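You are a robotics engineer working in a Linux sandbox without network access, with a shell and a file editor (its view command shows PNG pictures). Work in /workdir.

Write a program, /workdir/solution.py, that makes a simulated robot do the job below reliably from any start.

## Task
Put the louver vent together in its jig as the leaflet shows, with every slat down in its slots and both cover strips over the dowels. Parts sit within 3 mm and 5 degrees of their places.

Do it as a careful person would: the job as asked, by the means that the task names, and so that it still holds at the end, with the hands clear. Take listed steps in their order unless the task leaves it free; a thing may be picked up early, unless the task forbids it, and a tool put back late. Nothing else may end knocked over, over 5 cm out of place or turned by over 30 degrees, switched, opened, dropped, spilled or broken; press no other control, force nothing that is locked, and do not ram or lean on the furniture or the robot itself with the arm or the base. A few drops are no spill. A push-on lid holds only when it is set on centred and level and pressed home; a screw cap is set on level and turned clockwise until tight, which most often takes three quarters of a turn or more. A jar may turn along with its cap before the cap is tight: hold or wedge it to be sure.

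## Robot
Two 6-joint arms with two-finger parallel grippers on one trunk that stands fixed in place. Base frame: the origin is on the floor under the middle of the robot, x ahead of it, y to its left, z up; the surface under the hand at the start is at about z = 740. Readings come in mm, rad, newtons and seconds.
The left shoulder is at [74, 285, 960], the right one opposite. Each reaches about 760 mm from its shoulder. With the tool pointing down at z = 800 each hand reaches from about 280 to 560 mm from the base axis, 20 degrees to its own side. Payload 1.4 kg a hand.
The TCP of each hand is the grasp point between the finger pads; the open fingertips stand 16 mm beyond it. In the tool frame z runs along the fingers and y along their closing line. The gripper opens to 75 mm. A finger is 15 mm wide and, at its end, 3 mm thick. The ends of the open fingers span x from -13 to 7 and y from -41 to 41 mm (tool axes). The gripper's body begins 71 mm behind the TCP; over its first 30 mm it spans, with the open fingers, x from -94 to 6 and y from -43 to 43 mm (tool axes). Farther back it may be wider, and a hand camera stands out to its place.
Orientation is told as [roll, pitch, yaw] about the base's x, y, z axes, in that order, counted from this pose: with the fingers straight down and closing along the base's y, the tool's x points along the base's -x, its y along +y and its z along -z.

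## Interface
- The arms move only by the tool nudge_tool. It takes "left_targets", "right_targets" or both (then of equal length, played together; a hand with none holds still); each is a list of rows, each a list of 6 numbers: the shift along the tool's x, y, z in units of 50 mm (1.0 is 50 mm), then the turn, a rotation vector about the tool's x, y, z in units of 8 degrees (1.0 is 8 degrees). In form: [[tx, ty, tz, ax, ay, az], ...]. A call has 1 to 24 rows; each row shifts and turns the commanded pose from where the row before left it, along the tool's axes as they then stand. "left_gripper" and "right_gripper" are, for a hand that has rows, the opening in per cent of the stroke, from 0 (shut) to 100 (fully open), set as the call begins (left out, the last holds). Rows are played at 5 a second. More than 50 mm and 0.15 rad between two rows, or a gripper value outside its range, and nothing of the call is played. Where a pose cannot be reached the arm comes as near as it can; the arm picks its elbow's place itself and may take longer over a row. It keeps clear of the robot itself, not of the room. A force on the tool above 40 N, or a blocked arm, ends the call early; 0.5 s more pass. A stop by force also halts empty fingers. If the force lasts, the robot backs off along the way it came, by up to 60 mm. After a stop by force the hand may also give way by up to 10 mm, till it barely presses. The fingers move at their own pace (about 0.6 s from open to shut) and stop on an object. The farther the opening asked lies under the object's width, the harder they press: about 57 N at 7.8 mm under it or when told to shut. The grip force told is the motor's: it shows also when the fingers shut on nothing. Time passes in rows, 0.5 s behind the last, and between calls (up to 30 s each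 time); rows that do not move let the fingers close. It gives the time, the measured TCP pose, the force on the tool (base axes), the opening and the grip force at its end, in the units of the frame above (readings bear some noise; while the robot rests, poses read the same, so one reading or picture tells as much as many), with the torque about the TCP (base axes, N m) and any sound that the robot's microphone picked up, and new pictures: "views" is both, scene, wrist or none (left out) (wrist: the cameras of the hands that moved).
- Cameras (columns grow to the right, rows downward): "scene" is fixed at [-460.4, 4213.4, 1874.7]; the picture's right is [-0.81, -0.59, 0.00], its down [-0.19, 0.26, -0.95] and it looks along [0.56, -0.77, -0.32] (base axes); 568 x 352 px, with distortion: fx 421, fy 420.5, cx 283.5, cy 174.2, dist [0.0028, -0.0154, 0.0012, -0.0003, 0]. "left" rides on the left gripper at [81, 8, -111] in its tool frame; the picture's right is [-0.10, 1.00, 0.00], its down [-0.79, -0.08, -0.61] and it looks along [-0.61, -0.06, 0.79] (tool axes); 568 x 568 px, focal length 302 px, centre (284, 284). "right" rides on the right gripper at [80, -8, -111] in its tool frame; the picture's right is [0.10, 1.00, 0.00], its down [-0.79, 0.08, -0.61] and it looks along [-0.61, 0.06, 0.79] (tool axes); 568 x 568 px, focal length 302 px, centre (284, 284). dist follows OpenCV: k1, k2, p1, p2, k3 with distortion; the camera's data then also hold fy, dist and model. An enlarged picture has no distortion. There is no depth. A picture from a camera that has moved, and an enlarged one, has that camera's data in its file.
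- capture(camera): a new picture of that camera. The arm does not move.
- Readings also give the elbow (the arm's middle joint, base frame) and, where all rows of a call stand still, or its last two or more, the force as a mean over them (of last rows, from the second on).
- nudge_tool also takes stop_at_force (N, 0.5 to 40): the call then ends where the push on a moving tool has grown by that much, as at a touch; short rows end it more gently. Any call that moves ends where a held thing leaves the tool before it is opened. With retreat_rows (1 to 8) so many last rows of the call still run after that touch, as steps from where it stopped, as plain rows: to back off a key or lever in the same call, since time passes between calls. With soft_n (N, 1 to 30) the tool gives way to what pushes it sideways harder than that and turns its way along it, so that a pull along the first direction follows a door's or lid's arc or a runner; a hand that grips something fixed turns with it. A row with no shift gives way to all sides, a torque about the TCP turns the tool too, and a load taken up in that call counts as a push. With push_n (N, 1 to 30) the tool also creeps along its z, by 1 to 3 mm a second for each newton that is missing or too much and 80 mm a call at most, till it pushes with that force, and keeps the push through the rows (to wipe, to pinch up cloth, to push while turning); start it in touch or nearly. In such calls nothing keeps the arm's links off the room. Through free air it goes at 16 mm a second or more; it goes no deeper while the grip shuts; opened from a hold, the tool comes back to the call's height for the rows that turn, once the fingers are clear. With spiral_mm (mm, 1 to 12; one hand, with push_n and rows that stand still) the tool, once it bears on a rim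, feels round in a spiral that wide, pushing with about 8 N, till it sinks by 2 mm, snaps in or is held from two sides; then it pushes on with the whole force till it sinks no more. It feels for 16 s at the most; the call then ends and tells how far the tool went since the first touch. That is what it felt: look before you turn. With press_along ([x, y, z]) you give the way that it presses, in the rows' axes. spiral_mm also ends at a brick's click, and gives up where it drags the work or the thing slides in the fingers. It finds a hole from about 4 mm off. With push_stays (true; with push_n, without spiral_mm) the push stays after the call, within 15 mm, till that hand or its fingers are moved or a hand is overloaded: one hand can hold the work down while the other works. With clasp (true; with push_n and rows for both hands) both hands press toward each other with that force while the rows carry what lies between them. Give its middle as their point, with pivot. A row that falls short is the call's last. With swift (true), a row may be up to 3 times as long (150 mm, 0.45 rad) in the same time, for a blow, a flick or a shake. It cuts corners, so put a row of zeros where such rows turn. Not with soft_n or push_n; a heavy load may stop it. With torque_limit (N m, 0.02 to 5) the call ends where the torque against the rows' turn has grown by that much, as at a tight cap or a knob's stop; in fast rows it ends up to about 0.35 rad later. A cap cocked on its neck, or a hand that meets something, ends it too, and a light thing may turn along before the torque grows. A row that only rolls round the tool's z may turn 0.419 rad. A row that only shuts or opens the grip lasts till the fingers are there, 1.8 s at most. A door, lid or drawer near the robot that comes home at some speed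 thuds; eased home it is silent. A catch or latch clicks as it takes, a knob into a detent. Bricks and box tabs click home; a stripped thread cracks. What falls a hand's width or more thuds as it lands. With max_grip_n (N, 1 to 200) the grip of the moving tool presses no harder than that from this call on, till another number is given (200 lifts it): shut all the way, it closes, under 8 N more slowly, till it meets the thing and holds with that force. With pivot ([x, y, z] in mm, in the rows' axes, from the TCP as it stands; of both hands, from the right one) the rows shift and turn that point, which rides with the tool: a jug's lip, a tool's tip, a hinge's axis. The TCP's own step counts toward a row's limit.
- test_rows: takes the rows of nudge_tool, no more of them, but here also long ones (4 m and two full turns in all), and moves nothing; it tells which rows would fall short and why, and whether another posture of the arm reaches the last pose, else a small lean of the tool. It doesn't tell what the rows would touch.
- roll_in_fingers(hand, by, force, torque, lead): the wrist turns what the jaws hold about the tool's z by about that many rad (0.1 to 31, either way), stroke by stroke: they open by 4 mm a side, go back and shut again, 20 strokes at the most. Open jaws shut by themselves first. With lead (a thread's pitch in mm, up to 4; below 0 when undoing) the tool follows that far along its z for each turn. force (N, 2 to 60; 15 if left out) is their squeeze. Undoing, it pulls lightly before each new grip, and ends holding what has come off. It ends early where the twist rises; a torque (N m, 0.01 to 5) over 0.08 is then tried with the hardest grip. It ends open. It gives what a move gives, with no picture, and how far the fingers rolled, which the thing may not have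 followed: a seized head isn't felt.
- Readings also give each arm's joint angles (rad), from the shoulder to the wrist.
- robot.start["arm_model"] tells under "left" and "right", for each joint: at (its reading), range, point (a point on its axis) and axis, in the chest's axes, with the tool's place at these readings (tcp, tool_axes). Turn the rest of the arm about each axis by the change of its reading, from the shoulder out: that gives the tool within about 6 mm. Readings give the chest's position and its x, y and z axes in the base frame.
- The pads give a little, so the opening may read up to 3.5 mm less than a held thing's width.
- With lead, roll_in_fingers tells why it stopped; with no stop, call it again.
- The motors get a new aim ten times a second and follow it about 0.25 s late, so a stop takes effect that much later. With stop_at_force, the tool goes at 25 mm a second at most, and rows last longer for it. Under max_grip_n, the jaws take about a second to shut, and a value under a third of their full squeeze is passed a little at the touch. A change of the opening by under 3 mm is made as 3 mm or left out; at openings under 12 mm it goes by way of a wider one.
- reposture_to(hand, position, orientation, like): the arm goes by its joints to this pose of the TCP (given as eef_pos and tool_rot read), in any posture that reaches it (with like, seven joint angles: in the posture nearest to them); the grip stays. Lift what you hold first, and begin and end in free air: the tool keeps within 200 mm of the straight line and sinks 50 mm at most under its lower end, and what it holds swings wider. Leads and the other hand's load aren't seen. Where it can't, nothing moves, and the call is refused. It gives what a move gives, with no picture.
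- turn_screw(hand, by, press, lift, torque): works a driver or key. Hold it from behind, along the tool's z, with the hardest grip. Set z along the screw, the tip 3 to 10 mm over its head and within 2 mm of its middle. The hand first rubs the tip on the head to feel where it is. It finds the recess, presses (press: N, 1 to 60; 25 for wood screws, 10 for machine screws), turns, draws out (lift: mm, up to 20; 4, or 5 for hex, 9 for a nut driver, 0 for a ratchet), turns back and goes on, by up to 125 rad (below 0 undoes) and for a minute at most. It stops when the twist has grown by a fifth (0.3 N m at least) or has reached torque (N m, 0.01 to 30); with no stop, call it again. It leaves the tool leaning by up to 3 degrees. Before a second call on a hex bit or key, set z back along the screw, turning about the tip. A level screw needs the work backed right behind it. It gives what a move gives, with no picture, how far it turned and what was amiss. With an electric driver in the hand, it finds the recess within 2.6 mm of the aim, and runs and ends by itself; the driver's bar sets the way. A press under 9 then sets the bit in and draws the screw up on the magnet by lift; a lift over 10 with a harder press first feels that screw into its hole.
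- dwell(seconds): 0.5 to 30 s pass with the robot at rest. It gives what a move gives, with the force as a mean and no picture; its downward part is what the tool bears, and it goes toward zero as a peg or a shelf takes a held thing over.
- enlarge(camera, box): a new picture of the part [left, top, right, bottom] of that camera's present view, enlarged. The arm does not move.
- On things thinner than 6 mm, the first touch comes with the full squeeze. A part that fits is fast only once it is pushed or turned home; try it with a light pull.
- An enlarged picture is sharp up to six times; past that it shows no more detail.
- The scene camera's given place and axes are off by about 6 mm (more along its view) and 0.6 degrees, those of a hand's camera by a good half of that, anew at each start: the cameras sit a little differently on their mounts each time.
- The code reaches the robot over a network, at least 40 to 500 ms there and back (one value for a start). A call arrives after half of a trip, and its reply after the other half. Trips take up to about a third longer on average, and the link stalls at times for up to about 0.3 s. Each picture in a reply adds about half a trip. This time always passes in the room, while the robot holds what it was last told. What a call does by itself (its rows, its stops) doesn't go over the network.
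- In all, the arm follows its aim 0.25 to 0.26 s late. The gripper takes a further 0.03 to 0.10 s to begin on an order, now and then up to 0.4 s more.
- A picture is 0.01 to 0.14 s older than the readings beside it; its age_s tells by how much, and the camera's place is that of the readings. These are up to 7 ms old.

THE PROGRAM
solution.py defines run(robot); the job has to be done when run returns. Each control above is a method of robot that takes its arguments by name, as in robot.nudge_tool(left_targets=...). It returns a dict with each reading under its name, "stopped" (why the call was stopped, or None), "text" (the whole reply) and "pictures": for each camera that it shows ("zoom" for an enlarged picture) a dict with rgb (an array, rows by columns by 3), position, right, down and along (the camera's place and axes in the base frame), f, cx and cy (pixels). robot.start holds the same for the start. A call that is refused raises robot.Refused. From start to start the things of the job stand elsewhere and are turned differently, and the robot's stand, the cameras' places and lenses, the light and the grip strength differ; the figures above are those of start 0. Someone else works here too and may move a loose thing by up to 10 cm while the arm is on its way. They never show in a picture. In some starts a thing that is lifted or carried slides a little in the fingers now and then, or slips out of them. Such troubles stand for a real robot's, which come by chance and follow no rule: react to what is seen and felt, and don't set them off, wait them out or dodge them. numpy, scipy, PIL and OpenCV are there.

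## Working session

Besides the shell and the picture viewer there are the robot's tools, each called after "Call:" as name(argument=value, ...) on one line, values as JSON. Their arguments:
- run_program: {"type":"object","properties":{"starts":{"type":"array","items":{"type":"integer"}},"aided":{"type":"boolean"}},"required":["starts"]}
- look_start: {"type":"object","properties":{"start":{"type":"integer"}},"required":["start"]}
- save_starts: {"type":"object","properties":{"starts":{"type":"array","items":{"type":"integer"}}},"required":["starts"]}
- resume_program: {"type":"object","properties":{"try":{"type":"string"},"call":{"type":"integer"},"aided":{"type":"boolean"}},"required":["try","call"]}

Start 0 reads:
time_s: 0.0
left_eef_pos: [270.8, 31.8, 963.9]
left_tool_rot: [-0.002, 0.0, -0.004]
left_wrist_force: [-0.3, 0.8, 0.0]
left_ft_torque: [0.02, -0.01, 0.01]
left_width: 75.1
left_grip_force: 0.1
left_joint angles: [0.81, 0.377, 0.0, 1.438, 1.323, 1.569, 0.808]
left_elbow: [141.0, 215.0, 1205.0]
right_eef_pos: [330.5, -215.5, 962.9]
right_tool_rot: [0.005, 0.0, -0.002]
right_wrist_force: [-0.7, -1.0, 0.7]
right_ft_torque: [0.01, 0.03, -0.03]
right_width: 75.1
right_grip_force: 0.1
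right_joint angles: [0.26, 0.206, 0.0, 1.667, 1.269, 1.566, 0.262]
right_elbow: [130.9, -281.0, 1217.9]
chest position: [0.1, -0.0, 959.9]
chest axes: [[1.0, 0.0, 0.0], [0.0, 1.0, 0.0], [0.0, 0.0, 1.0]]
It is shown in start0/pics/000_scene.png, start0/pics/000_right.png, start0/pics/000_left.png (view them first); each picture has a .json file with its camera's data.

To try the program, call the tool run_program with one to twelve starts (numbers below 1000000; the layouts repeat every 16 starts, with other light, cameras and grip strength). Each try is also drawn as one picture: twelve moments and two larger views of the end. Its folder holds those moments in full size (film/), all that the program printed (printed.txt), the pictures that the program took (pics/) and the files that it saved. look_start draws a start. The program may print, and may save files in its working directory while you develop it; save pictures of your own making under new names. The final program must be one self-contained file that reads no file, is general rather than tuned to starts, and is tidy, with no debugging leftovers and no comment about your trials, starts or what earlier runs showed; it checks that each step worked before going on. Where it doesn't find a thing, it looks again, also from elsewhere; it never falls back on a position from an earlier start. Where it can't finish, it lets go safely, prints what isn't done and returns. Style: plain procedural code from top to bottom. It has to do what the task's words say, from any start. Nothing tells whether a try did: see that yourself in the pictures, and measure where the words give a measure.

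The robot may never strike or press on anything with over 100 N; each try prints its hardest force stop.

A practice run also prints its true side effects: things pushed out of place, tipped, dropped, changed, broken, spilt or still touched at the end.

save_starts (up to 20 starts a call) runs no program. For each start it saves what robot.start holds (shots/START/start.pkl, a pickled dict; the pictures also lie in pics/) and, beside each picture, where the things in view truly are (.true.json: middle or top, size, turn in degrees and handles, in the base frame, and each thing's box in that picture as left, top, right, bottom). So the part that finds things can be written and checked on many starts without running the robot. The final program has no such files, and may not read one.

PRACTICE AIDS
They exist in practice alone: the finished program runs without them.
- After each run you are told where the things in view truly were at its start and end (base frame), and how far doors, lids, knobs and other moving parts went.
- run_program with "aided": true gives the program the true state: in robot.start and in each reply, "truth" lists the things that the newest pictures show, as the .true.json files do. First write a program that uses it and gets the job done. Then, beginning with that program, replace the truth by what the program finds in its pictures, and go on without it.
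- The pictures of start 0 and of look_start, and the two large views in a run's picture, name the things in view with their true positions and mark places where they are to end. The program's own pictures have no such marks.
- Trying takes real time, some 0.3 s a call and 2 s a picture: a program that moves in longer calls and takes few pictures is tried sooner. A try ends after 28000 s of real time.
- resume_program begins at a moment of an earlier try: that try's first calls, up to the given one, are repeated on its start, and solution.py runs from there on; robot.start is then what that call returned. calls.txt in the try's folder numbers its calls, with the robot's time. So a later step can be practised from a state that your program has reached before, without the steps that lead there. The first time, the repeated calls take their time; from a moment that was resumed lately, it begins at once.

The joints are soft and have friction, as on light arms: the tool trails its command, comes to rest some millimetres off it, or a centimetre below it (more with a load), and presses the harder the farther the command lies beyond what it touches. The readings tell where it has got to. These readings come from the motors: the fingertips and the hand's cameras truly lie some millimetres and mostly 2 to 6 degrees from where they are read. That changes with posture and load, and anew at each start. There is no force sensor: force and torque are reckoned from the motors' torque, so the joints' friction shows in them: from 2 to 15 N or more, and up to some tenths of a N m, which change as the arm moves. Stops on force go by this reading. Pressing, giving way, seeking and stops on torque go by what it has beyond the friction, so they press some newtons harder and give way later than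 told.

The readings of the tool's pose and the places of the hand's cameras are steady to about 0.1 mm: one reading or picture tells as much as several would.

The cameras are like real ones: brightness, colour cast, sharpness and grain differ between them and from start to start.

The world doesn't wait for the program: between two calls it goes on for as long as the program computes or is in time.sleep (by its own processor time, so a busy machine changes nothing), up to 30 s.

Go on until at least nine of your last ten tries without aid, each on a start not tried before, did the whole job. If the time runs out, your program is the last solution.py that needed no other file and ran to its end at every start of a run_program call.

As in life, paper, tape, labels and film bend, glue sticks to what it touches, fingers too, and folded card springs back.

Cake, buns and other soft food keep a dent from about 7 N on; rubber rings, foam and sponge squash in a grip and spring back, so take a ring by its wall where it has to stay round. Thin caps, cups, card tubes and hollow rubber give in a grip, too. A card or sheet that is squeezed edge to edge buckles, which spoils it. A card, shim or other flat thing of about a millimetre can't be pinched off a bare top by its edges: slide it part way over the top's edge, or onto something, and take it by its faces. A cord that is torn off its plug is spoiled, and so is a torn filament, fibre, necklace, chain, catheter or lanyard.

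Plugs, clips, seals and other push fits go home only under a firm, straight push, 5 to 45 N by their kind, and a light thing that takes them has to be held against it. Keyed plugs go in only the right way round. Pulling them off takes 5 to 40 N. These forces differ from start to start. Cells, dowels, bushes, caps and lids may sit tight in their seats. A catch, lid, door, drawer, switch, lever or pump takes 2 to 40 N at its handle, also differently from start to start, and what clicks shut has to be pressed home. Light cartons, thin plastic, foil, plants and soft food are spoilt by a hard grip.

```bash
cd /workdir; ls -laR . | head -50; cat start0/pics/*.json; nproc; free -g; python3 -c "import cv2, scipy, numpy; print(cv2.__version__, scipy.__version__, numpy.__version__)"
```

```text
.:
total 16
drwxr-xr-x  4 agent agent 4096 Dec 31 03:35 .
drwxr-xr-x 22 root  root  4096 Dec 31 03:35 ..
drwxr-xr-x  2 agent agent 4096 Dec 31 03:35 pics
drwxr-xr-x  3 agent agent 4096 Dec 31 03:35 start0

./pics:
total 8
drwxr-xr-x 2 agent agent 4096 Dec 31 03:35 .
drwxr-xr-x 4 agent agent 4096 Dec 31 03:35 ..

./start0:
total 12
drwxr-xr-x 3 agent agent 4096 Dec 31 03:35 .
drwxr-xr-x 4 agent agent 4096 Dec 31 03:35 ..
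drwxr-xr-x 2 agent agent 4096 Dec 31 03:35 pics

./start0/pics:
total 1120
drwxr-xr-x 2 agent agent   4096 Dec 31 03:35 .
drwxr-xr-x 3 agent agent   4096 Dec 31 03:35 ..
-rw-r--r-- 1 agent agent    196 Jan  1  1970 000_left.json
-rw-r--r-- 1 agent agent 395027 Jan  1  1970 000_left.png
-rw-r--r-- 1 agent agent    192 Jan  1  1970 000_right.json
-rw-r--r-- 1 agent agent 419949 Jan  1  1970 000_right.png
-rw-r--r-- 1 agent agent    278 Jan  1  1970 000_scene.json
-rw-r--r-- 1 agent agent 305411 Jan  1  1970 000_scene.png
{"position": [191.7, 40.2, 1073.7], "right": [0.1002, 0.995, -0.0019], "down": [0.7855, -0.0779, 0.6139], "along": [0.6106, -0.0629, -0.7895], "f": 301.9, "cx": 284.0, "cy": 284.0, "age_s": 0.028}{"position": [250.4, -223.9, 1073.8], "right": [-0.0958, 0.9954, 0.0049], "down": [0.7866, 0.0727, 0.6132], "along": [0.61, 0.0626, -0.79], "f": 301.9, "cx": 284.0, "cy": 284.0, "age_s": 0.04}{"position": [-460.4, 4213.4, 1874.7], "right": [-0.8086, -0.5884, 0.0], "down": [-0.1904, 0.2616, -0.9462], "along": [0.5568, -0.7651, -0.3236], "f": 421.0, "cx": 283.5, "cy": 174.2, "fy": 420.5, "dist": [0.0028, -0.0154, 0.0012, -0.0003, 0], "model": "radial", "age_s": 0.059}2
               total        used        free      shared  buff/cache   available
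Mem:               3           0           3           0           0           3
Swap:              0           0           0
4.12.0 1.16.1 2.3.5
```

View /workdir/start0/pics/000_scene.png

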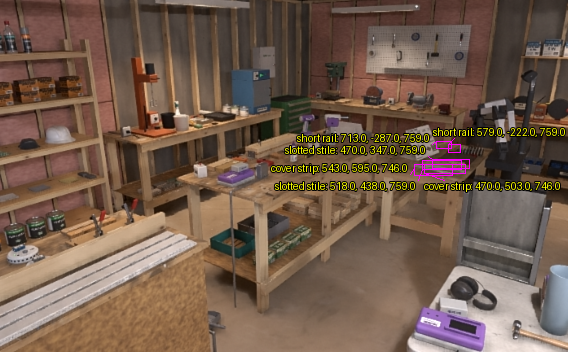

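View /workdir/start0/pics/000_right.png

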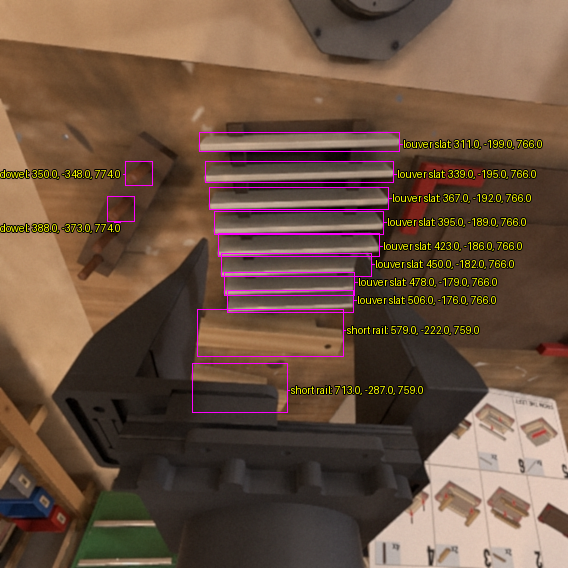

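View /workdir/start0/pics/000_left.png

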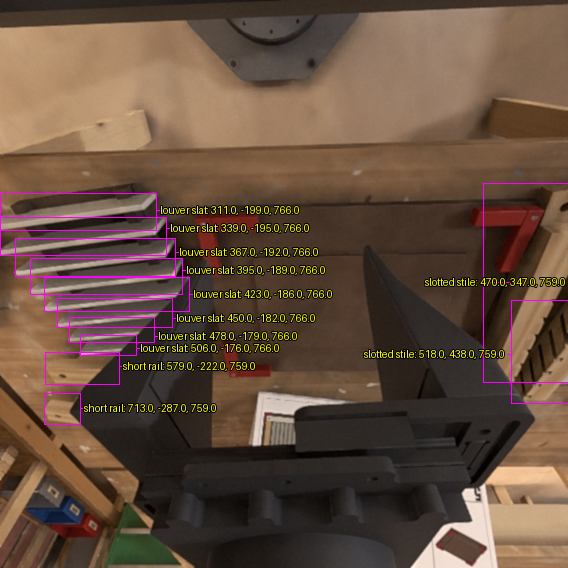

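Call:
save_starts(starts=[0,1,2,3,4,5,6,7,8,9,10,11,12,13,14,15])

```text
shots/0: start.pkl, pics/000_scene.true.json, pics/000_right.true.json, pics/000_left.true.json
shots/1: start.pkl, pics/000_scene.true.json, pics/000_right.true.json, pics/000_left.true.json
shots/2: start.pkl, pics/000_scene.true.json, pics/000_right.true.json, pics/000_left.true.json
shots/3: start.pkl, pics/000_scene.true.json, pics/000_right.true.json, pics/000_left.true.json
shots/4: start.pkl, pics/000_scene.true.json, pics/000_right.true.json, pics/000_left.true.json
shots/5: start.pkl, pics/000_scene.true.json, pics/000_right.true.json, pics/000_left.true.json
shots/6: start.pkl, pics/000_scene.true.json, pics/000_right.true.json, pics/000_left.true.json
shots/7: start.pkl, pics/000_scene.true.json, pics/000_right.true.json, pics/000_left.true.json
shots/8: start.pkl, pics/000_scene.true.json, pics/000_right.true.json, pics/000_left.true.json
shots/9: start.pkl, pics/000_scene.true.json, pics/000_right.true.json, pics/000_left.true.json
shots/10: start.pkl, pics/000_scene.true.json, pics/000_right.true.json, pics/000_left.true.json
shots/11: start.pkl, pics/000_scene.true.json, pics/000_right.true.json, pics/000_left.true.json
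shots/12: start.pkl, pics/000_scene.true.json, pics/000_right.true.json, pics/000_left.true.json
shots/13: start.pkl, pics/000_scene.true.json, pics/000_right.true.json, pics/000_left.true.json
shots/14: start.pkl, pics/000_scene.true.json, pics/000_right.true.json, pics/000_left.true.json
shots/15: start.pkl, pics/000_scene.true.json, pics/000_right.true.json, pics/000_left.true.json
```

Call:
look_start(start=1)

```text
time_s: 0.0
left_eef_pos: [270.3, 25.2, 963.5]
left_tool_rot: [0.01, 0.005, -0.002]
left_wrist_force: [-0.9, -0.4, 0.4]
left_ft_torque: [0.0, 0.02, -0.02]
left_width: 75.0
left_grip_force: 0.0
left_joint angles: [0.826, 0.408, 0.0, 1.398, 1.346, 1.574, 0.824]
left_elbow: [145.2, 208.0, 1202.0]
right_eef_pos: [311.1, -243.4, 963.1]
right_tool_rot: [0.004, -0.002, -0.002]
right_wrist_force: [-0.6, 0.4, 0.5]
right_ft_torque: [-0.02, 0.0, -0.03]
right_width: 75.0
right_grip_force: 0.1
right_joint angles: [0.188, 0.108, 0.0, 1.778, 1.253, 1.567, 0.19]
right_elbow: [108.0, -290.9, 1222.0]
chest position: [-0.1, 0.3, 959.9]
chest axes: [[1.0, 0.0, 0.0], [0.0, 1.0, 0.0], [0.0, 0.0, 1.0]]
pictures: runs/002_start1/pics/000_scene.png, runs/002_start1/pics/000_right.png, runs/002_start1/pics/000_left.png
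```

```bash
cd /workdir; ls shots/0 shots/0/pics; for f in shots/0/pics/*.true.json; do echo $f; cat $f; echo; done; python3 -c "
import pickle
s=pickle.load(open('shots/0/start.pkl','rb'))
for k,v in s.items():
    if k=='pictures':
        for c,p in v.items(): print(c,{kk:(vv if kk!='rgb' else vv.shape) for kk,vv in p.items()})
    else: print(k,':',v)
"
```

```text
shots/0:
pics
start.pkl

shots/0/pics:
000_left.json
000_left.png
000_left.true.json
000_right.json
000_right.png
000_right.true.json
000_scene.json
000_scene.png
000_scene.true.json
shots/0/pics/000_left.true.json
{"time_s": 0.0, "things": [{"name": "slotted stile", "centre": [470.0, 347.0, 759.0], "size": [336.0, 38.0, 38.0], "yaw": 6.0, "tilt": 0, "foot_top_z": [740.0, 778.0], "box": [483, 183, 568, 382]}, {"name": "short rail", "centre": [579.0, -222.0, 759.0], "size": [240.0, 38.0, 38.0], "yaw": -93.0, "tilt": 0, "foot_top_z": [740.0, 778.0], "box": [45, 352, 119, 384]}, {"name": "cover strip", "centre": [470.0, 503.0, 746.0], "size": [336.0, 34.0, 12.0], "yaw": 0.0, "tilt": 0, "foot_top_z": [740.0, 752.0]}, {"name": "slotted stile", "centre": [518.0, 438.0, 759.0], "size": [336.0, 38.0, 38.0], "yaw": -3.0, "tilt": 0, "foot_top_z": [740.0, 778.0], "box": [511, 300, 568, 403]}, {"name": "short rail", "centre": [713.0, -287.0, 759.0], "size": [240.0, 38.0, 38.0], "yaw": 75.0, "tilt": 0, "foot_top_z": [740.0, 778.0], "box": [44, 393, 80, 424]}, {"name": "cover strip", "centre": [543.0, 595.0, 746.0], "size": [336.0, 34.0, 12.0], "yaw": -9.0, "tilt": 0, "foot_top_z": [740.0, 752.0]}, {"name": "louver slat", "centre": [311.0, -199.0, 766.0], "size": [36.0, 183.0, 6.0], "yaw": -179.0, "tilt": 90, "foot_top_z": [748.0, 784.0], "box": [0, 193, 156, 230]}, {"name": "louver slat", "centre": [339.0, -195.0, 766.0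], "size": [36.0, 183.0, 6.0], "yaw": -179.0, "tilt": 90, "foot_top_z": [748.0, 784.0], "box": [0, 217, 166, 255]}, {"name": "louver slat", "centre": [367.0, -192.0, 766.0], "size": [36.0, 183.0, 6.0], "yaw": -179.0, "tilt": 90, "foot_top_z": [748.0, 784.0], "box": [15, 238, 175, 276]}, {"name": "louver slat", "centre": [395.0, -189.0, 766.0], "size": [36.0, 183.0, 6.0], "yaw": -179.0, "tilt": 90, "foot_top_z": [748.0, 784.0], "box": [30, 258, 182, 294]}, {"name": "louver slat", "centre": [423.0, -186.0, 766.0], "size": [36.0, 183.0, 6.0], "yaw": -179.0, "tilt": 90, "foot_top_z": [748.0, 784.0], "box": [44, 277, 189, 311]}, {"name": "louver slat", "centre": [450.0, -182.0, 766.0], "size": [36.0, 183.0, 6.0], "yaw": -179.0, "tilt": 90, "foot_top_z": [748.0, 784.0], "box": [57, 298, 172, 327]}, {"name": "louver slat", "centre": [478.0, -179.0, 766.0], "size": [36.0, 183.0, 6.0], "yaw": -179.0, "tilt": 90, "foot_top_z": [748.0, 784.0], "box": [69, 317, 154, 342]}, {"name": "louver slat", "centre": [506.0, -176.0, 766.0], "size": [36.0, 183.0, 6.0], "yaw": -179.0, "tilt": 90, "foot_top_z": [748.0, 784.0], "box": [80, 335, 136, 355]}, {"name": "dowel", "centre": [350.0, -348.0, 774.0], "size": [10.0, 10.0, 58.0], "yaw": -123.0, "tilt": 0, "foot_top_z": [745.0, 803.0]}, {"name": "dowel", "centre": [388.0, -373.0, 774.0], "size": [10.0, 10.0, 58.0], "yaw": -123.0, "tilt": 0, "foot_top_z": [745.0, 803.0]}]}
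shots/0/pics/000_right.true.json
{"time_s": 0.0, "things": [{"name": "slotted stile", "centre": [470.0, 347.0, 759.0], "size": [336.0, 38.0, 38.0], "yaw": 6.0, "tilt": 0, "foot_top_z": [740.0, 778.0]}, {"name": "short rail", "centre": [579.0, -222.0, 759.0], "size": [240.0, 38.0, 38.0], "yaw": -93.0, "tilt": 0, "foot_top_z": [740.0, 778.0], "box": [197, 309, 343, 356]}, {"name": "cover strip", "centre": [470.0, 503.0, 746.0], "size": [336.0, 34.0, 12.0], "yaw": 0.0, "tilt": 0, "foot_top_z": [740.0, 752.0]}, {"name": "slotted stile", "centre": [518.0, 438.0, 759.0], "size": [336.0, 38.0, 38.0], "yaw": -3.0, "tilt": 0, "foot_top_z": [740.0, 778.0]}, {"name": "short rail", "centre": [713.0, -287.0, 759.0], "size": [240.0, 38.0, 38.0], "yaw": 75.0, "tilt": 0, "foot_top_z": [740.0, 778.0], "box": [192, 363, 287, 412]}, {"name": "cover strip", "centre": [543.0, 595.0, 746.0], "size": [336.0, 34.0, 12.0], "yaw": -9.0, "tilt": 0, "foot_top_z": [740.0, 752.0]}, {"name": "louver slat", "centre": [311.0, -199.0, 766.0], "size": [36.0, 183.0, 6.0], "yaw": -179.0, "tilt": 90, "foot_top_z": [748.0, 784.0], "box": [199, 132, 399, 151]}, {"name": "louver slat", "centre": [339.0, -195.0, 766.0], "size": [36.0, 183.0, 6.0], "yaw": -179.0, "tilt": 90, "foot_top_z": [748.0, 784.0], "box": [205, 161, 393, 182]}, {"name": "louver slat", "centre": [367.0, -192.0, 766.0], "size": [36.0, 183.0, 6.0], "yaw": -179.0, "tilt": 90, "foot_top_z": [748.0, 784.0], "box": [209, 187, 388, 209]}, {"name": "louver slat", "centre": [395.0, -189.0, 766.0], "size": [36.0, 183.0, 6.0], "yaw": -179.0, "tilt": 90, "foot_top_z": [748.0, 784.0], "box": [214, 211, 383, 234]}, {"name": "louver slat", "centre": [423.0, -186.0, 766.0], "size": [36.0, 183.0, 6.0], "yaw": -179.0, "tilt": 90, "foot_top_z": [748.0, 784.0],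 "box": [218, 233, 379, 256]}, {"name": "louver slat", "centre": [450.0, -182.0, 766.0], "size": [36.0, 183.0, 6.0], "yaw": -179.0, "tilt": 90, "foot_top_z": [748.0, 784.0], "box": [221, 253, 371, 276]}, {"name": "louver slat", "centre": [478.0, -179.0, 766.0], "size": [36.0, 183.0, 6.0], "yaw": -179.0, "tilt": 90, "foot_top_z": [748.0, 784.0], "box": [224, 272, 354, 295]}, {"name": "louver slat", "centre": [506.0, -176.0, 766.0], "size": [36.0, 183.0, 6.0], "yaw": -179.0, "tilt": 90, "foot_top_z": [748.0, 784.0], "box": [227, 290, 353, 312]}, {"name": "dowel", "centre": [350.0, -348.0, 774.0], "size": [10.0, 10.0, 58.0], "yaw": -123.0, "tilt": 0, "foot_top_z": [745.0, 803.0], "box": [125, 161, 152, 185]}, {"name": "dowel", "centre": [388.0, -373.0, 774.0], "size": [10.0, 10.0, 58.0], "yaw": -123.0, "tilt": 0, "foot_top_z": [745.0, 803.0], "box": [107, 196, 134, 221]}]}
shots/0/pics/000_scene.true.json
{"time_s": 0.0, "things": [{"name": "slotted stile", "centre": [470.0, 347.0, 759.0], "size": [336.0, 38.0, 38.0], "yaw": 6.0, "tilt": 0, "foot_top_z": [740.0, 778.0], "box": [432, 159, 469, 168]}, {"name": "short rail", "centre": [579.0, -222.0, 759.0], "size": [240.0, 38.0, 38.0], "yaw": -93.0, "tilt": 0, "foot_top_z": [740.0, 778.0], "box": [448, 144, 460, 152]}, {"name": "cover strip", "centre": [470.0, 503.0, 746.0], "size": [336.0, 34.0, 12.0], "yaw": 0.0, "tilt": 0, "foot_top_z": [740.0, 752.0], "box": [424, 164, 465, 173]}, {"name": "slotted stile", "centre": [518.0, 438.0, 759.0], "size": [336.0, 38.0, 38.0], "yaw": -3.0, "tilt": 0, "foot_top_z": [740.0, 778.0], "box": [422, 160, 461, 169]}, {"name": "short rail", "centre": [713.0, -287.0, 759.0], "size": [240.0, 38.0, 38.0], "yaw": 75.0, "tilt": 0, "foot_top_z": [740.0, 778.0], "box": [436, 141, 451, 148]}, {"name":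 "cover strip", "centre": [543.0, 595.0, 746.0], "size": [336.0, 34.0, 12.0], "yaw": -9.0, "tilt": 0, "foot_top_z": [740.0, 752.0], "box": [414, 164, 452, 175]}, {"name": "louver slat", "centre": [311.0, -199.0, 766.0], "size": [36.0, 183.0, 6.0], "yaw": -179.0, "tilt": 90, "foot_top_z": [748.0, 784.0]}, {"name": "louver slat", "centre": [339.0, -195.0, 766.0], "size": [36.0, 183.0, 6.0], "yaw": -179.0, "tilt": 90, "foot_top_z": [748.0, 784.0]}, {"name": "louver slat", "centre": [367.0, -192.0, 766.0], "size": [36.0, 183.0, 6.0], "yaw": -179.0, "tilt": 90, "foot_top_z": [748.0, 784.0]}, {"name": "louver slat", "centre": [395.0, -189.0, 766.0], "size": [36.0, 183.0, 6.0], "yaw": -179.0, "tilt": 90, "foot_top_z": [748.0, 784.0]}, {"name": "louver slat", "centre": [423.0, -186.0, 766.0], "size": [36.0, 183.0, 6.0], "yaw": -179.0, "tilt": 90, "foot_top_z": [748.0, 784.0]}, {"name": "louver slat", "centre": [450.0, -182.0, 766.0], "size": [36.0, 183.0, 6.0], "yaw": -179.0, "tilt": 90, "foot_top_z": [748.0, 784.0]}, {"name": "louver slat", "centre": [478.0, -179.0, 766.0], "size": [36.0, 183.0, 6.0], "yaw": -179.0, "tilt": 90, "foot_top_z": [748.0, 784.0]}, {"name": "louver slat", "centre": [506.0, -176.0, 766.0], "size": [36.0, 183.0, 6.0], "yaw": -179.0, "tilt": 90, "foot_top_z": [748.0, 784.0]}, {"name": "dowel", "centre": [350.0, -348.0, 774.0], "size": [10.0, 10.0, 58.0], "yaw": -123.0, "tilt": 0, "foot_top_z": [745.0, 803.0]}, {"name": "dowel", "centre": [388.0, -373.0, 774.0], "size": [10.0, 10.0, 58.0], "yaw": -123.0, "tilt": 0, "foot_top_z": [745.0, 803.0]}]}
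stopped : None
text : time_s: 0.0
left_eef_pos: [270.8, 31.8, 963.9]
left_tool_rot: [-0.002, 0.0, -0.004]
left_wrist_force: [-0.3, 0.8, 0.0]
left_ft_torque: [0.02, -0.01, 0.01]
left_width: 75.1
left_grip_force: 0.1
left_joint angles: [0.81, 0.377, 0.0, 1.438, 1.323, 1.569, 0.808]
left_elbow: [141.0, 215.0, 1205.0]
right_eef_pos: [330.5, -215.5, 962.9]
right_tool_rot: [0.005, 0.0, -0.002]
right_wrist_force: [-0.7, -1.0, 0.7]
right_ft_torque: [0.01, 0.03, -0.03]
right_width: 75.1
right_grip_force: 0.1
right_joint angles: [0.26, 0.206, 0.0, 1.667, 1.269, 1.566, 0.262]
right_elbow: [130.9, -281.0, 1217.9]
chest position: [0.1, -0.0, 959.9]
chest axes: [[1.0, 0.0, 0.0], [0.0, 1.0, 0.0], [0.0, 0.0, 1.0]]
time_s : 0.0
left_eef_pos : [270.8, 31.8, 963.9]
left_tool_rot : [-0.002, 0.0, -0.004]
left_wrist_force : [-0.3, 0.8, 0.0]
left_ft_torque : [0.02, -0.01, 0.01]
left_width : 75.1
left_grip_force : 0.1
left_joint angles : [0.81, 0.377, 0.0, 1.438, 1.323, 1.569, 0.808]
left_elbow : [141.0, 215.0, 1205.0]
right_eef_pos : [330.5, -215.5, 962.9]
right_tool_rot : [0.005, 0.0, -0.002]
right_wrist_force : [-0.7, -1.0, 0.7]
right_ft_torque : [0.01, 0.03, -0.03]
right_width : 75.1
right_grip_force : 0.1
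right_joint angles : [0.26, 0.206, 0.0, 1.667, 1.269, 1.566, 0.262]
right_elbow : [130.9, -281.0, 1217.9]
chest position : [0.1, -0.0, 959.9]
chest axes : [[1.0, 0.0, 0.0], [0.0, 1.0, 0.0], [0.0, 0.0, 1.0]]
scene {'position': array([-460.4, 4213.4, 1874.7]), 'right': array([-0.8086, -0.5884,  0.    ]), 'down': array([-0.1904,  0.2616, -0.9462]), 'along': array([ 0.5568, -0.7651, -0.3236]), 'f': 421.0, 'cx': 283.5, 'cy': 174.2, 'fy': 420.5, 'dist': array([ 0.0028, -0.0154,  0.0012, -0.0003,  0.    ]), 'model': 'radial', 'age_s': 0.059, 'rgb': (352, 568, 3)}
right {'position': array([ 250.4, -223.9, 1073.8]), 'right': array([-0.0958,  0.9954,  0.0049]), 'down': array([0.7866, 0.0727, 0.6132]), 'along': array([ 0.61  ,  0.0626, -0.79  ]), 'f': 301.9, 'cx': 284.0, 'cy': 284.0, 'age_s': 0.04, 'rgb': (568, 568, 3)}
left {'position': array([ 191.7,   40.2, 1073.7]), 'right': array([ 0.1002,  0.995 , -0.0019]), 'down': array([ 0.7855, -0.0779,  0.6139]), 'along': array([ 0.6106, -0.0629, -0.7895]), 'f': 301.9, 'cx': 284.0, 'cy': 284.0, 'age_s': 0.028, 'rgb': (568, 568, 3)}
arm_model : {'left': {'at': [0.81053, 0.37734, 0.0, 1.43902, 1.32313, 1.56957, 0.80774], 'range': [[-2.58309, 3.01942], [-1.53589, 2.05949], [0.0, 0.0], [0.03491, 3.05433], [-1.53589, 1.53589], [0.03491, 3.10669], [-2.05949, 2.05949]], 'point': [[60.0, 300.0, -40.9], [73.8, 285.5, 0.0], [73.8, 285.5, 0.0], [140.8, 215.0, 245.4], [314.6, 32.2, 244.1], [342.0, 3.5, 170.1], [314.8, 32.0, 134.8]], 'axis': [[0.0, 0.0, -1.0], [0.7246, 0.6891, 0.0], [0.0, 0.0, 0.0], [0.7246, 0.6891, 0.0], [0.7246, 0.6891, 0.0], [0.6891, -0.7246, 0.0021], [-0.0006, 0.0023, 1.0]], 'slides': [False, False, False, False, False, False, False], 'tcp': [270.9, 31.9, 3.7], 'tool_axes': [[-1.0, 0.0027, -0.0006], [0.0027, 1.0, -0.0023], [0.0006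, -0.0023, -1.0]]}, 'right': {'at': [0.25953, 0.20525, 0.0, 1.66627, 1.26938, 1.56573, 0.26128], 'range': [[-2.58309, 3.01942], [-1.53589, 2.05949], [0.0, 0.0], [0.03491, 3.05433], [-1.53589, 1.53589], [0.03491, 3.10669], [-2.05949, 2.05949]], 'point': [[60.0, -300.0, -40.9], [79.3, -294.8, 0.0], [79.3, -294.8, 0.0], [131.3, -281.0, 258.5], [374.7, -216.4, 243.2], [412.9, -206.3, 169.2], [374.7, -216.3, 133.9]], 'axis': [[0.0, 0.0, 1.0], [-0.2566, 0.9665, 0.0], [0.0, 0.0, 0.0], [-0.2566, 0.9665, 0.0], [-0.2566, 0.9665, 0.0], [-0.9665, -0.2566, -0.0007], [-0.0006, 0.005, -1.0]], 'slides': [False, False, False, False, False, False, False], 'tcp': [330.6, -215.5, 2.9], 'tool_axes': [[-1.0, 0.0017, 0.0007], [0.0017, 1.0, 0.005], [-0.0006, 0.005, -1.0]]}}
```

```bash
cd /workdir; mkdir -p tools view; python3 -c "
import json
for s in range(16):
    t=json.load(open(f'shots/{s}/pics/000_scene.true.json'))['things']
    print('---',s)
    sl=[x for x in t if x['name']=='louver slat']
    for x in t:
        if x['name']!='louver slat': print('  ',x['name'],x['centre'],x['size'],x['yaw'],x['tilt'])
    print('   slats',len(sl),sl[0]['centre'],sl[-1]['centre'],sl[0]['size'],sl[0]['yaw'],sl[0]['tilt'])
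"
python3 -c "
import cv2,numpy as np
for a in range(0,16,4):
    rows=[]
    for s in range(a,a+4):
        rows.append(np.vstack([cv2.imread(f'shots/{s}/pics/000_{c}.png') for c in ('right','left')]))
    cv2.imwrite(f'view/m{a}.jpg',np.hstack(rows))
"
```

```text
--- 0
   slotted stile [470.0, 347.0, 759.0] [336.0, 38.0, 38.0] 6.0 0
   short rail [579.0, -222.0, 759.0] [240.0, 38.0, 38.0] -93.0 0
   cover strip [470.0, 503.0, 746.0] [336.0, 34.0, 12.0] 0.0 0
   slotted stile [518.0, 438.0, 759.0] [336.0, 38.0, 38.0] -3.0 0
   short rail [713.0, -287.0, 759.0] [240.0, 38.0, 38.0] 75.0 0
   cover strip [543.0, 595.0, 746.0] [336.0, 34.0, 12.0] -9.0 0
   dowel [350.0, -348.0, 774.0] [10.0, 10.0, 58.0] -123.0 0
   dowel [388.0, -373.0, 774.0] [10.0, 10.0, 58.0] -123.0 0
   slats 8 [311.0, -199.0, 766.0] [506.0, -176.0, 766.0] [36.0, 183.0, 6.0] -179.0 90
--- 1
   slotted stile [388.0, 331.0, 759.0] [336.0, 38.0, 38.0] 0.0 0
   short rail [480.0, -295.0, 759.0] [240.0, 38.0, 38.0] -90.0 0
   cover strip [405.0, 468.0, 746.0] [336.0, 34.0, 12.0] 0.0 0
   slotted stile [395.0, 394.0, 759.0] [336.0, 38.0, 38.0] 0.0 0
   short rail [558.0, -304.0, 759.0] [240.0, 38.0, 38.0] 94.0 0
   cover strip [498.0, 547.0, 746.0] [336.0, 34.0, 12.0] -7.0 0
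   dowel [218.0, -409.0, 774.0] [10.0, 10.0, 58.0] -112.0 0
   dowel [260.0, -426.0, 774.0] [10.0, 10.0, 58.0] -112.0 0
   slats 8 [202.0, -241.0, 766.0] [397.0, -227.0, 766.0] [36.0, 183.0, 6.0] 178.0 90
--- 2
   slotted stile [521.0, 289.0, 759.0] [336.0, 38.0, 38.0] 174.0 0
   short rail [554.0, -245.0, 759.0] [240.0, 38.0, 38.0] -89.0 0
   cover strip [462.0, 457.0, 746.0] [336.0, 34.0, 12.0] 1.0 0
   slotted stile [447.0, 382.0, 759.0] [336.0, 38.0, 38.0] 2.0 0
   short rail [630.0, -289.0, 759.0] [240.0, 38.0, 38.0] 88.0 0
   cover strip [493.0, 591.0, 746.0] [336.0, 34.0, 12.0] -173.0 0
   dowel [311.0, -413.0, 774.0] [10.0, 10.0, 58.0] -91.0 0
   dowel [356.0, -413.0, 774.0] [10.0, 10.0, 58.0] -91.0 0
   slats 8 [305.0, -216.0, 766.0] [501.0, -217.0, 766.0] [36.0, 183.0, 6.0] 90.0 90
--- 3
   slotted stile [510.0, 323.0, 759.0] [336.0, 38.0, 38.0] 3.0 0
   short rail [469.0, -478.0, 759.0] [240.0, 38.0, 38.0] -2.0 0
   cover strip [520.0, 453.0, 746.0] [336.0, 34.0, 12.0] 0.0 0
   slotted stile [506.0, 399.0, 759.0] [336.0, 38.0, 38.0] -1.0 0
   short rail [730.0, -306.0, 759.0] [240.0, 38.0, 38.0] -146.0 0
   cover strip [622.0, 582.0, 746.0] [336.0, 34.0, 12.0] -163.0 0
   dowel [417.0, -356.0, 774.0] [10.0, 10.0, 58.0] -93.0 0
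   dowel [462.0, -358.0, 774.0] [10.0, 10.0, 58.0] -93.0 0
   slats 8 [375.0, -218.0, 766.0] [571.0, -224.0, 766.0] [36.0, 183.0, 6.0] 90.0 90
--- 4
   slotted stile [526.0, 349.0, 759.0] [336.0, 38.0, 38.0] 0.0 0
   short rail [709.0, -89.0, 759.0] [240.0, 38.0, 38.0] 93.0 0
   cover strip [635.0, 487.0, 746.0] [336.0, 34.0, 12.0] 5.0 0
   slotted stile [555.0, 412.0, 759.0] [336.0, 38.0, 38.0] -3.0 0
   short rail [544.0, -415.0, 759.0] [240.0, 38.0, 38.0] 176.0 0
   cover strip [501.0, 594.0, 746.0] [336.0, 34.0, 12.0] -166.0 0
   dowel [360.0, -331.0, 774.0] [10.0, 10.0, 58.0] -96.0 0
   dowel [404.0, -336.0, 774.0] [10.0, 10.0, 58.0] -96.0 0
   slats 8 [351.0, -186.0, 766.0] [546.0, -206.0, 766.0] [36.0, 183.0, 6.0] 90.0 90
--- 5
   slotted stile [487.0, 304.0, 759.0] [336.0, 38.0, 38.0] -1.0 0
   short rail [565.0, -267.0, 759.0] [240.0, 38.0, 38.0] -89.0 0
   cover strip [621.0, 448.0, 746.0] [336.0, 34.0, 12.0] 2.0 0
   slotted stile [455.0, 372.0, 759.0] [336.0, 38.0, 38.0] 0.0 0
   short rail [623.0, -70.0, 759.0] [240.0, 38.0, 38.0] -90.0 0
   cover strip [556.0, 553.0, 746.0] [336.0, 34.0, 12.0] 4.0 0
   dowel [362.0, -452.0, 774.0] [10.0, 10.0, 58.0] -75.0 0
   dowel [406.0, -440.0, 774.0] [10.0, 10.0, 58.0] -75.0 0
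   slats 8 [298.0, -261.0, 766.0] [493.0, -240.0, 766.0] [36.0, 183.0, 6.0] -173.0 90
--- 6
   slotted stile [520.0, 331.0, 759.0] [336.0, 38.0, 38.0] 1.0 0
   short rail [562.0, -225.0, 759.0] [240.0, 38.0, 38.0] -90.0 0
   cover strip [470.0, 494.0, 746.0] [336.0, 34.0, 12.0] 1.0 0
   slotted stile [530.0, 394.0, 759.0] [336.0, 38.0, 38.0] -2.0 0
   short rail [699.0, -230.0, 759.0] [240.0, 38.0, 38.0] -121.0 0
   cover strip [488.0, 583.0, 746.0] [336.0, 34.0, 12.0] -11.0 0
   dowel [310.0, -389.0, 774.0] [10.0, 10.0, 58.0] -78.0 0
   dowel [354.0, -380.0, 774.0] [10.0, 10.0, 58.0] -78.0 0
   slats 8 [305.0, -203.0, 766.0] [500.0, -190.0, 766.0] [36.0, 183.0, 6.0] 0.0 90
--- 7
   slotted stile [402.0, 338.0, 759.0] [336.0, 38.0, 38.0] 1.0 0
   short rail [511.0, -151.0, 759.0] [240.0, 38.0, 38.0] -99.0 0
   cover strip [463.0, 649.0, 746.0] [336.0, 34.0, 12.0] -174.0 0
   slotted stile [394.0, 457.0, 759.0] [336.0, 38.0, 38.0] 1.0 0
   short rail [639.0, -154.0, 759.0] [240.0, 38.0, 38.0] 77.0 0
   cover strip [409.0, 551.0, 746.0] [336.0, 34.0, 12.0] -174.0 0
   dowel [369.0, -403.0, 774.0] [10.0, 10.0, 58.0] -64.0 0
   dowel [409.0, -383.0, 774.0] [10.0, 10.0, 58.0] -64.0 0
   slats 8 [212.0, -199.0, 766.0] [408.0, -211.0, 766.0] [36.0, 183.0, 6.0] 179.0 90
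--- 8
   slotted stile [526.0, 78.0, 759.0] [336.0, 38.0, 38.0] -89.0 0
   short rail [491.0, -271.0, 759.0] [240.0, 38.0, 38.0] -95.0 0
   cover strip [424.0, 434.0, 746.0] [336.0, 34.0, 12.0] 0.0 0
   slotted stile [366.0, 341.0, 759.0] [336.0, 38.0, 38.0] -8.0 0
   short rail [664.0, -325.0, 759.0] [240.0, 38.0, 38.0] 46.0 0
   cover strip [424.0, 551.0, 746.0] [336.0, 34.0, 12.0] -20.0 0
   dowel [257.0, -383.0, 774.0] [10.0, 10.0, 58.0] -110.0 0
   dowel [299.0, -399.0, 774.0] [10.0, 10.0, 58.0] -110.0 0
   slats 8 [197.0, -249.0, 766.0] [393.0, -239.0, 766.0] [36.0, 183.0, 6.0] 90.0 90
--- 9
   slotted stile [437.0, 255.0, 759.0] [336.0, 38.0, 38.0] 0.0 0
   short rail [416.0, -517.0, 759.0] [240.0, 38.0, 38.0] -179.0 0
   cover strip [465.0, 441.0, 746.0] [336.0, 34.0, 12.0] -4.0 0
   slotted stile [409.0, 325.0, 759.0] [336.0, 38.0, 38.0] 0.0 0
   short rail [654.0, -322.0, 759.0] [240.0, 38.0, 38.0] 91.0 0
   cover strip [518.0, 526.0, 746.0] [336.0, 34.0, 12.0] 2.0 0
   dowel [354.0, -446.0, 774.0] [10.0, 10.0, 58.0] -78.0 0
   dowel [398.0, -437.0, 774.0] [10.0, 10.0, 58.0] -78.0 0
   slats 8 [250.0, -273.0, 766.0] [446.0, -274.0, 766.0] [36.0, 183.0, 6.0] 90.0 90
--- 10
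   slotted stile [537.0, 358.0, 759.0] [336.0, 38.0, 38.0] -3.0 0
   short rail [616.0, -233.0, 759.0] [240.0, 38.0, 38.0] -94.0 0
   cover strip [536.0, 512.0, 746.0] [336.0, 34.0, 12.0] -1.0 0
   slotted stile [529.0, 447.0, 759.0] [336.0, 38.0, 38.0] 0.0 0
   short rail [788.0, -321.0, 759.0] [240.0, 38.0, 38.0] -51.0 0
   cover strip [575.0, 600.0, 746.0] [336.0, 34.0, 12.0] -2.0 0
   dowel [371.0, -351.0, 774.0] [10.0, 10.0, 58.0] -86.0 0
   dowel [416.0, -348.0, 774.0] [10.0, 10.0, 58.0] -86.0 0
   slats 8 [358.0, -195.0, 766.0] [554.0, -209.0, 766.0] [36.0, 183.0, 6.0] 178.0 90
--- 11
   slotted stile [416.0, 300.0, 759.0] [336.0, 38.0, 38.0] 2.0 0
   short rail [636.0, -193.0, 759.0] [240.0, 38.0, 38.0] -90.0 0
   cover strip [426.0, 448.0, 746.0] [336.0, 34.0, 12.0] 2.0 0
   slotted stile [453.0, 378.0, 759.0] [336.0, 38.0, 38.0] 5.0 0
   short rail [515.0, -253.0, 759.0] [240.0, 38.0, 38.0] -91.0 0
   cover strip [536.0, 577.0, 746.0] [336.0, 34.0, 12.0] -27.0 0
   dowel [356.0, -414.0, 774.0] [10.0, 10.0, 58.0] -97.0 0
   dowel [400.0, -419.0, 774.0] [10.0, 10.0, 58.0] -97.0 0
   slats 8 [264.0, -221.0, 766.0] [460.0, -228.0, 766.0] [36.0, 183.0, 6.0] 90.0 90
--- 12
   slotted stile [387.0, 343.0, 759.0] [336.0, 38.0, 38.0] -3.0 0
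   short rail [355.0, -423.0, 759.0] [240.0, 38.0, 38.0] 176.0 0
   cover strip [356.0, 502.0, 746.0] [336.0, 34.0, 12.0] 1.0 0
   slotted stile [399.0, 425.0, 759.0] [336.0, 38.0, 38.0] 0.0 0
   short rail [523.0, -299.0, 759.0] [240.0, 38.0, 38.0] -95.0 0
   cover strip [423.0, 619.0, 746.0] [336.0, 34.0, 12.0] -172.0 0
   dowel [265.0, -360.0, 774.0] [10.0, 10.0, 58.0] -85.0 0
   dowel [310.0, -356.0, 774.0] [10.0, 10.0, 58.0] -85.0 0
   slats 8 [227.0, -202.0, 766.0] [422.0, -181.0, 766.0] [36.0, 183.0, 6.0] 178.0 90
--- 13
   slotted stile [546.0, 346.0, 759.0] [336.0, 38.0, 38.0] -3.0 0
   short rail [606.0, -193.0, 759.0] [240.0, 38.0, 38.0] -92.0 0
   cover strip [569.0, 505.0, 746.0] [336.0, 34.0, 12.0] 4.0 0
   slotted stile [533.0, 430.0, 759.0] [336.0, 38.0, 38.0] -4.0 0
   short rail [687.0, -204.0, 759.0] [240.0, 38.0, 38.0] 97.0 0
   cover strip [570.0, 579.0, 746.0] [336.0, 34.0, 12.0] 4.0 0
   dowel [425.0, -411.0, 774.0] [10.0, 10.0, 58.0] -72.0 0
   dowel [468.0, -396.0, 774.0] [10.0, 10.0, 58.0] -72.0 0
   slats 8 [349.0, -180.0, 766.0] [544.0, -186.0, 766.0] [36.0, 183.0, 6.0] 178.0 90
--- 14
   slotted stile [361.0, 310.0, 759.0] [336.0, 38.0, 38.0] -4.0 0
   short rail [458.0, -300.0, 759.0] [240.0, 38.0, 38.0] -91.0 0
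   cover strip [377.0, 443.0, 746.0] [336.0, 34.0, 12.0] -1.0 0
   slotted stile [390.0, 379.0, 759.0] [336.0, 38.0, 38.0] -1.0 0
   short rail [635.0, -261.0, 759.0] [240.0, 38.0, 38.0] -118.0 0
   cover strip [421.0, 541.0, 746.0] [336.0, 34.0, 12.0] -167.0 0
   dowel [235.0, -383.0, 774.0] [10.0, 10.0, 58.0] -93.0 0
   dowel [280.0, -385.0, 774.0] [10.0, 10.0, 58.0] -93.0 0
   slats 8 [200.0, -233.0, 766.0] [396.0, -247.0, 766.0] [36.0, 183.0, 6.0] 178.0 90
--- 15
   slotted stile [366.0, 361.0, 759.0] [336.0, 38.0, 38.0] 1.0 0
   short rail [497.0, -257.0, 759.0] [240.0, 38.0, 38.0] -77.0 0
   cover strip [367.0, 510.0, 746.0] [336.0, 34.0, 12.0] -178.0 0
   slotted stile [368.0, 432.0, 759.0] [336.0, 38.0, 38.0] -1.0 0
   short rail [683.0, -227.0, 759.0] [240.0, 38.0, 38.0] -100.0 0
   cover strip [359.0, 579.0, 746.0] [336.0, 34.0, 12.0] -3.0 0
   dowel [264.0, -372.0, 774.0] [10.0, 10.0, 58.0] -103.0 0
   dowel [308.0, -382.0, 774.0] [10.0, 10.0, 58.0] -103.0 0
   slats 8 [203.0, -201.0, 766.0] [398.0, -186.0, 766.0] [36.0, 183.0, 6.0] -48.0 90
```

View /workdir/view/m0.jpg

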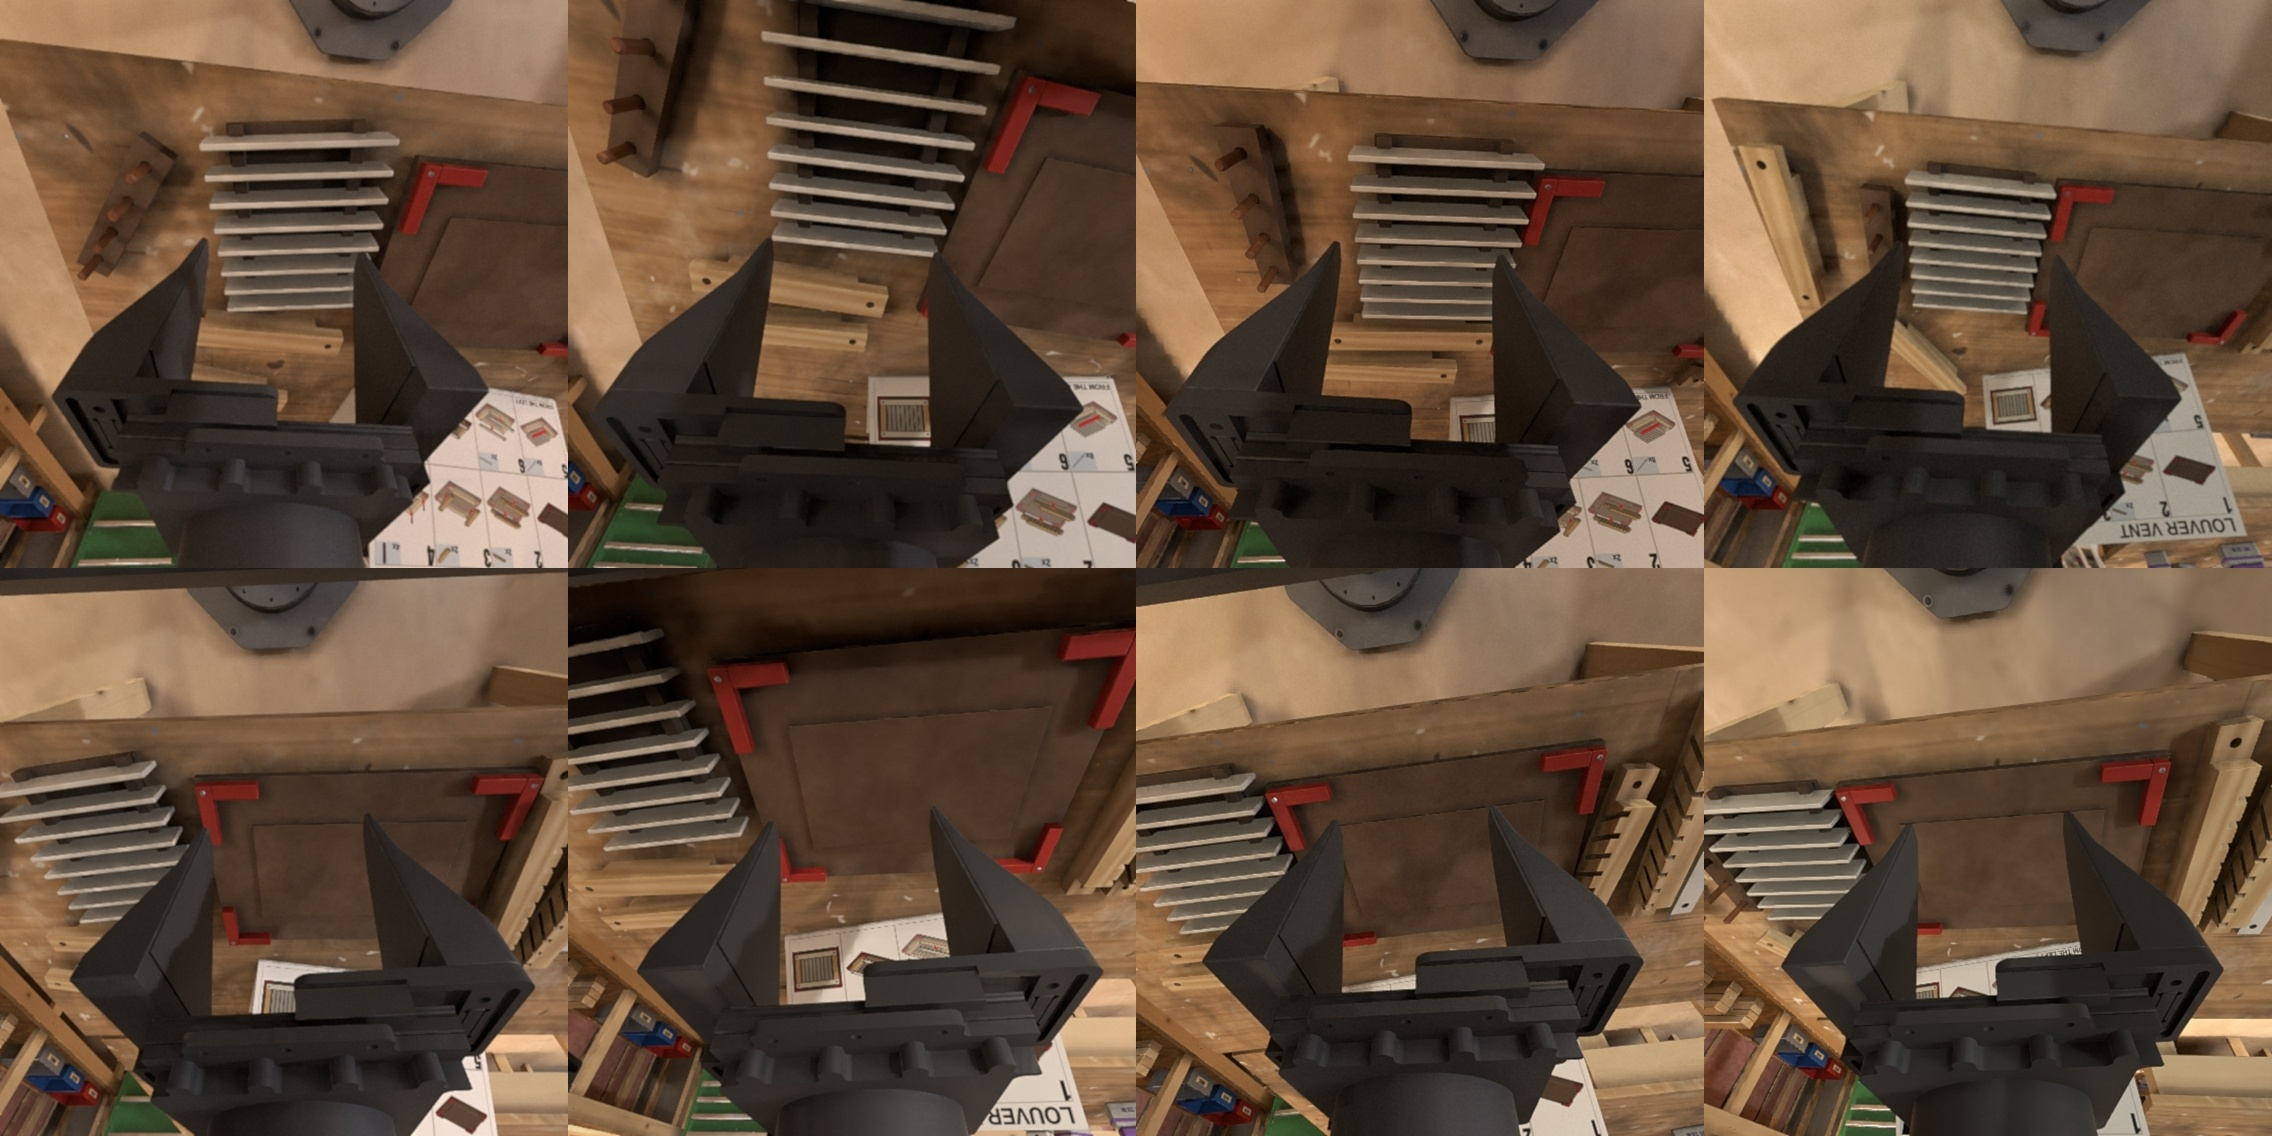

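```bash
cd /workdir; cat > tools/base.py <<'EOF'
import numpy as np, cv2, pickle, time
from scipy.spatial.transform import Rotation as Rot
R0=np.diag([-1.,1.,-1.])
def rot_of(rpy): return Rot.from_euler('xyz',rpy).as_matrix()@R0
def rdeg(r,p,y): return rot_of(np.radians([r,p,y]))
def pose(r,h): return np.array(r[h+'_eef_pos'],float), rot_of(r[h+'_tool_rot'])
def rows_between(p0,Ra,p1,Rb,step=40.,astep=0.13):
    rv=Rot.from_matrix(Ra.T@Rb).as_rotvec()
    n=int(max(1,np.ceil(np.linalg.norm(p1-p0)/step),np.ceil(np.linalg.norm(rv)/astep)))
    rows=[];R=Ra.copy()
    for i in range(n):
        d=R.T@((p1-p0)/n)
        rows.append(list(d/50)+list(np.degrees(rv/n)/8))
        R=R@Rot.from_rotvec(rv/n).as_matrix()
    return [[float(v) for v in r] for r in rows]
EOF
cat tools/base.py > solution.py; cat >> solution.py <<'EOF'
LOG=[]
def run(robot):
    cmd={h:pose(robot.start,h) for h in ('left','right')}
    def go(h,p,R,views='wrist',**k):
        p=np.array(p,float)
        rows=rows_between(*cmd[h],p,R)+[[0.]*6]*2
        while rows:
            r=robot.nudge_tool(**{h+'_targets':rows[:24]},**({'views':views} if len(rows)<=24 and views else {}),**k)
            rows=rows[24:]
        cmd[h]=(p,R)
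        q,Q=pose(r,h)
        print(h,p,'err',np.round(q-p,1),np.round(np.degrees(Rot.from_matrix(Q@R.T).as_rotvec()),2),r['stopped'],r[h+'_wrist_force'],r['time_s'])
        LOG.append(r)
        return r
    r=go('left',[400,100,1000],rdeg(0,-35,0))
    print(r['text'])
    print(r.keys())
    r=go('left',[450,100,950],rdeg(0,-45,0))
    for box in ([100,0,400,300],[0,0,284,284],[284,0,568,284]):
        LOG.append(robot.enlarge(camera='left',box=box))
    r=go('left',[480,100,900],rdeg(0,-20,0))
    r=go('left',[430,100,950],rdeg(0,0,0))
    r=go('left',[480,400,900],rdeg(0,0,0))
    r=go('left',[600,400,900],rdeg(0,0,0))
    r=go('left',[480,450,900],rdeg(0,0,90))
    r=go('left',[480,400,850],rdeg(0,0,90))
    r=go('right',[550,-220,900],rdeg(0,0,0))
    r=go('right',[650,-220,900],rdeg(0,0,0))
    r=go('right',[380,-360,900],rdeg(0,0,0))
    r=go('right',[400,-190,870],rdeg(0,0,-90))
    pickle.dump(LOG,open('log.pkl','wb'))
EOF
```

```text
(no output)
```

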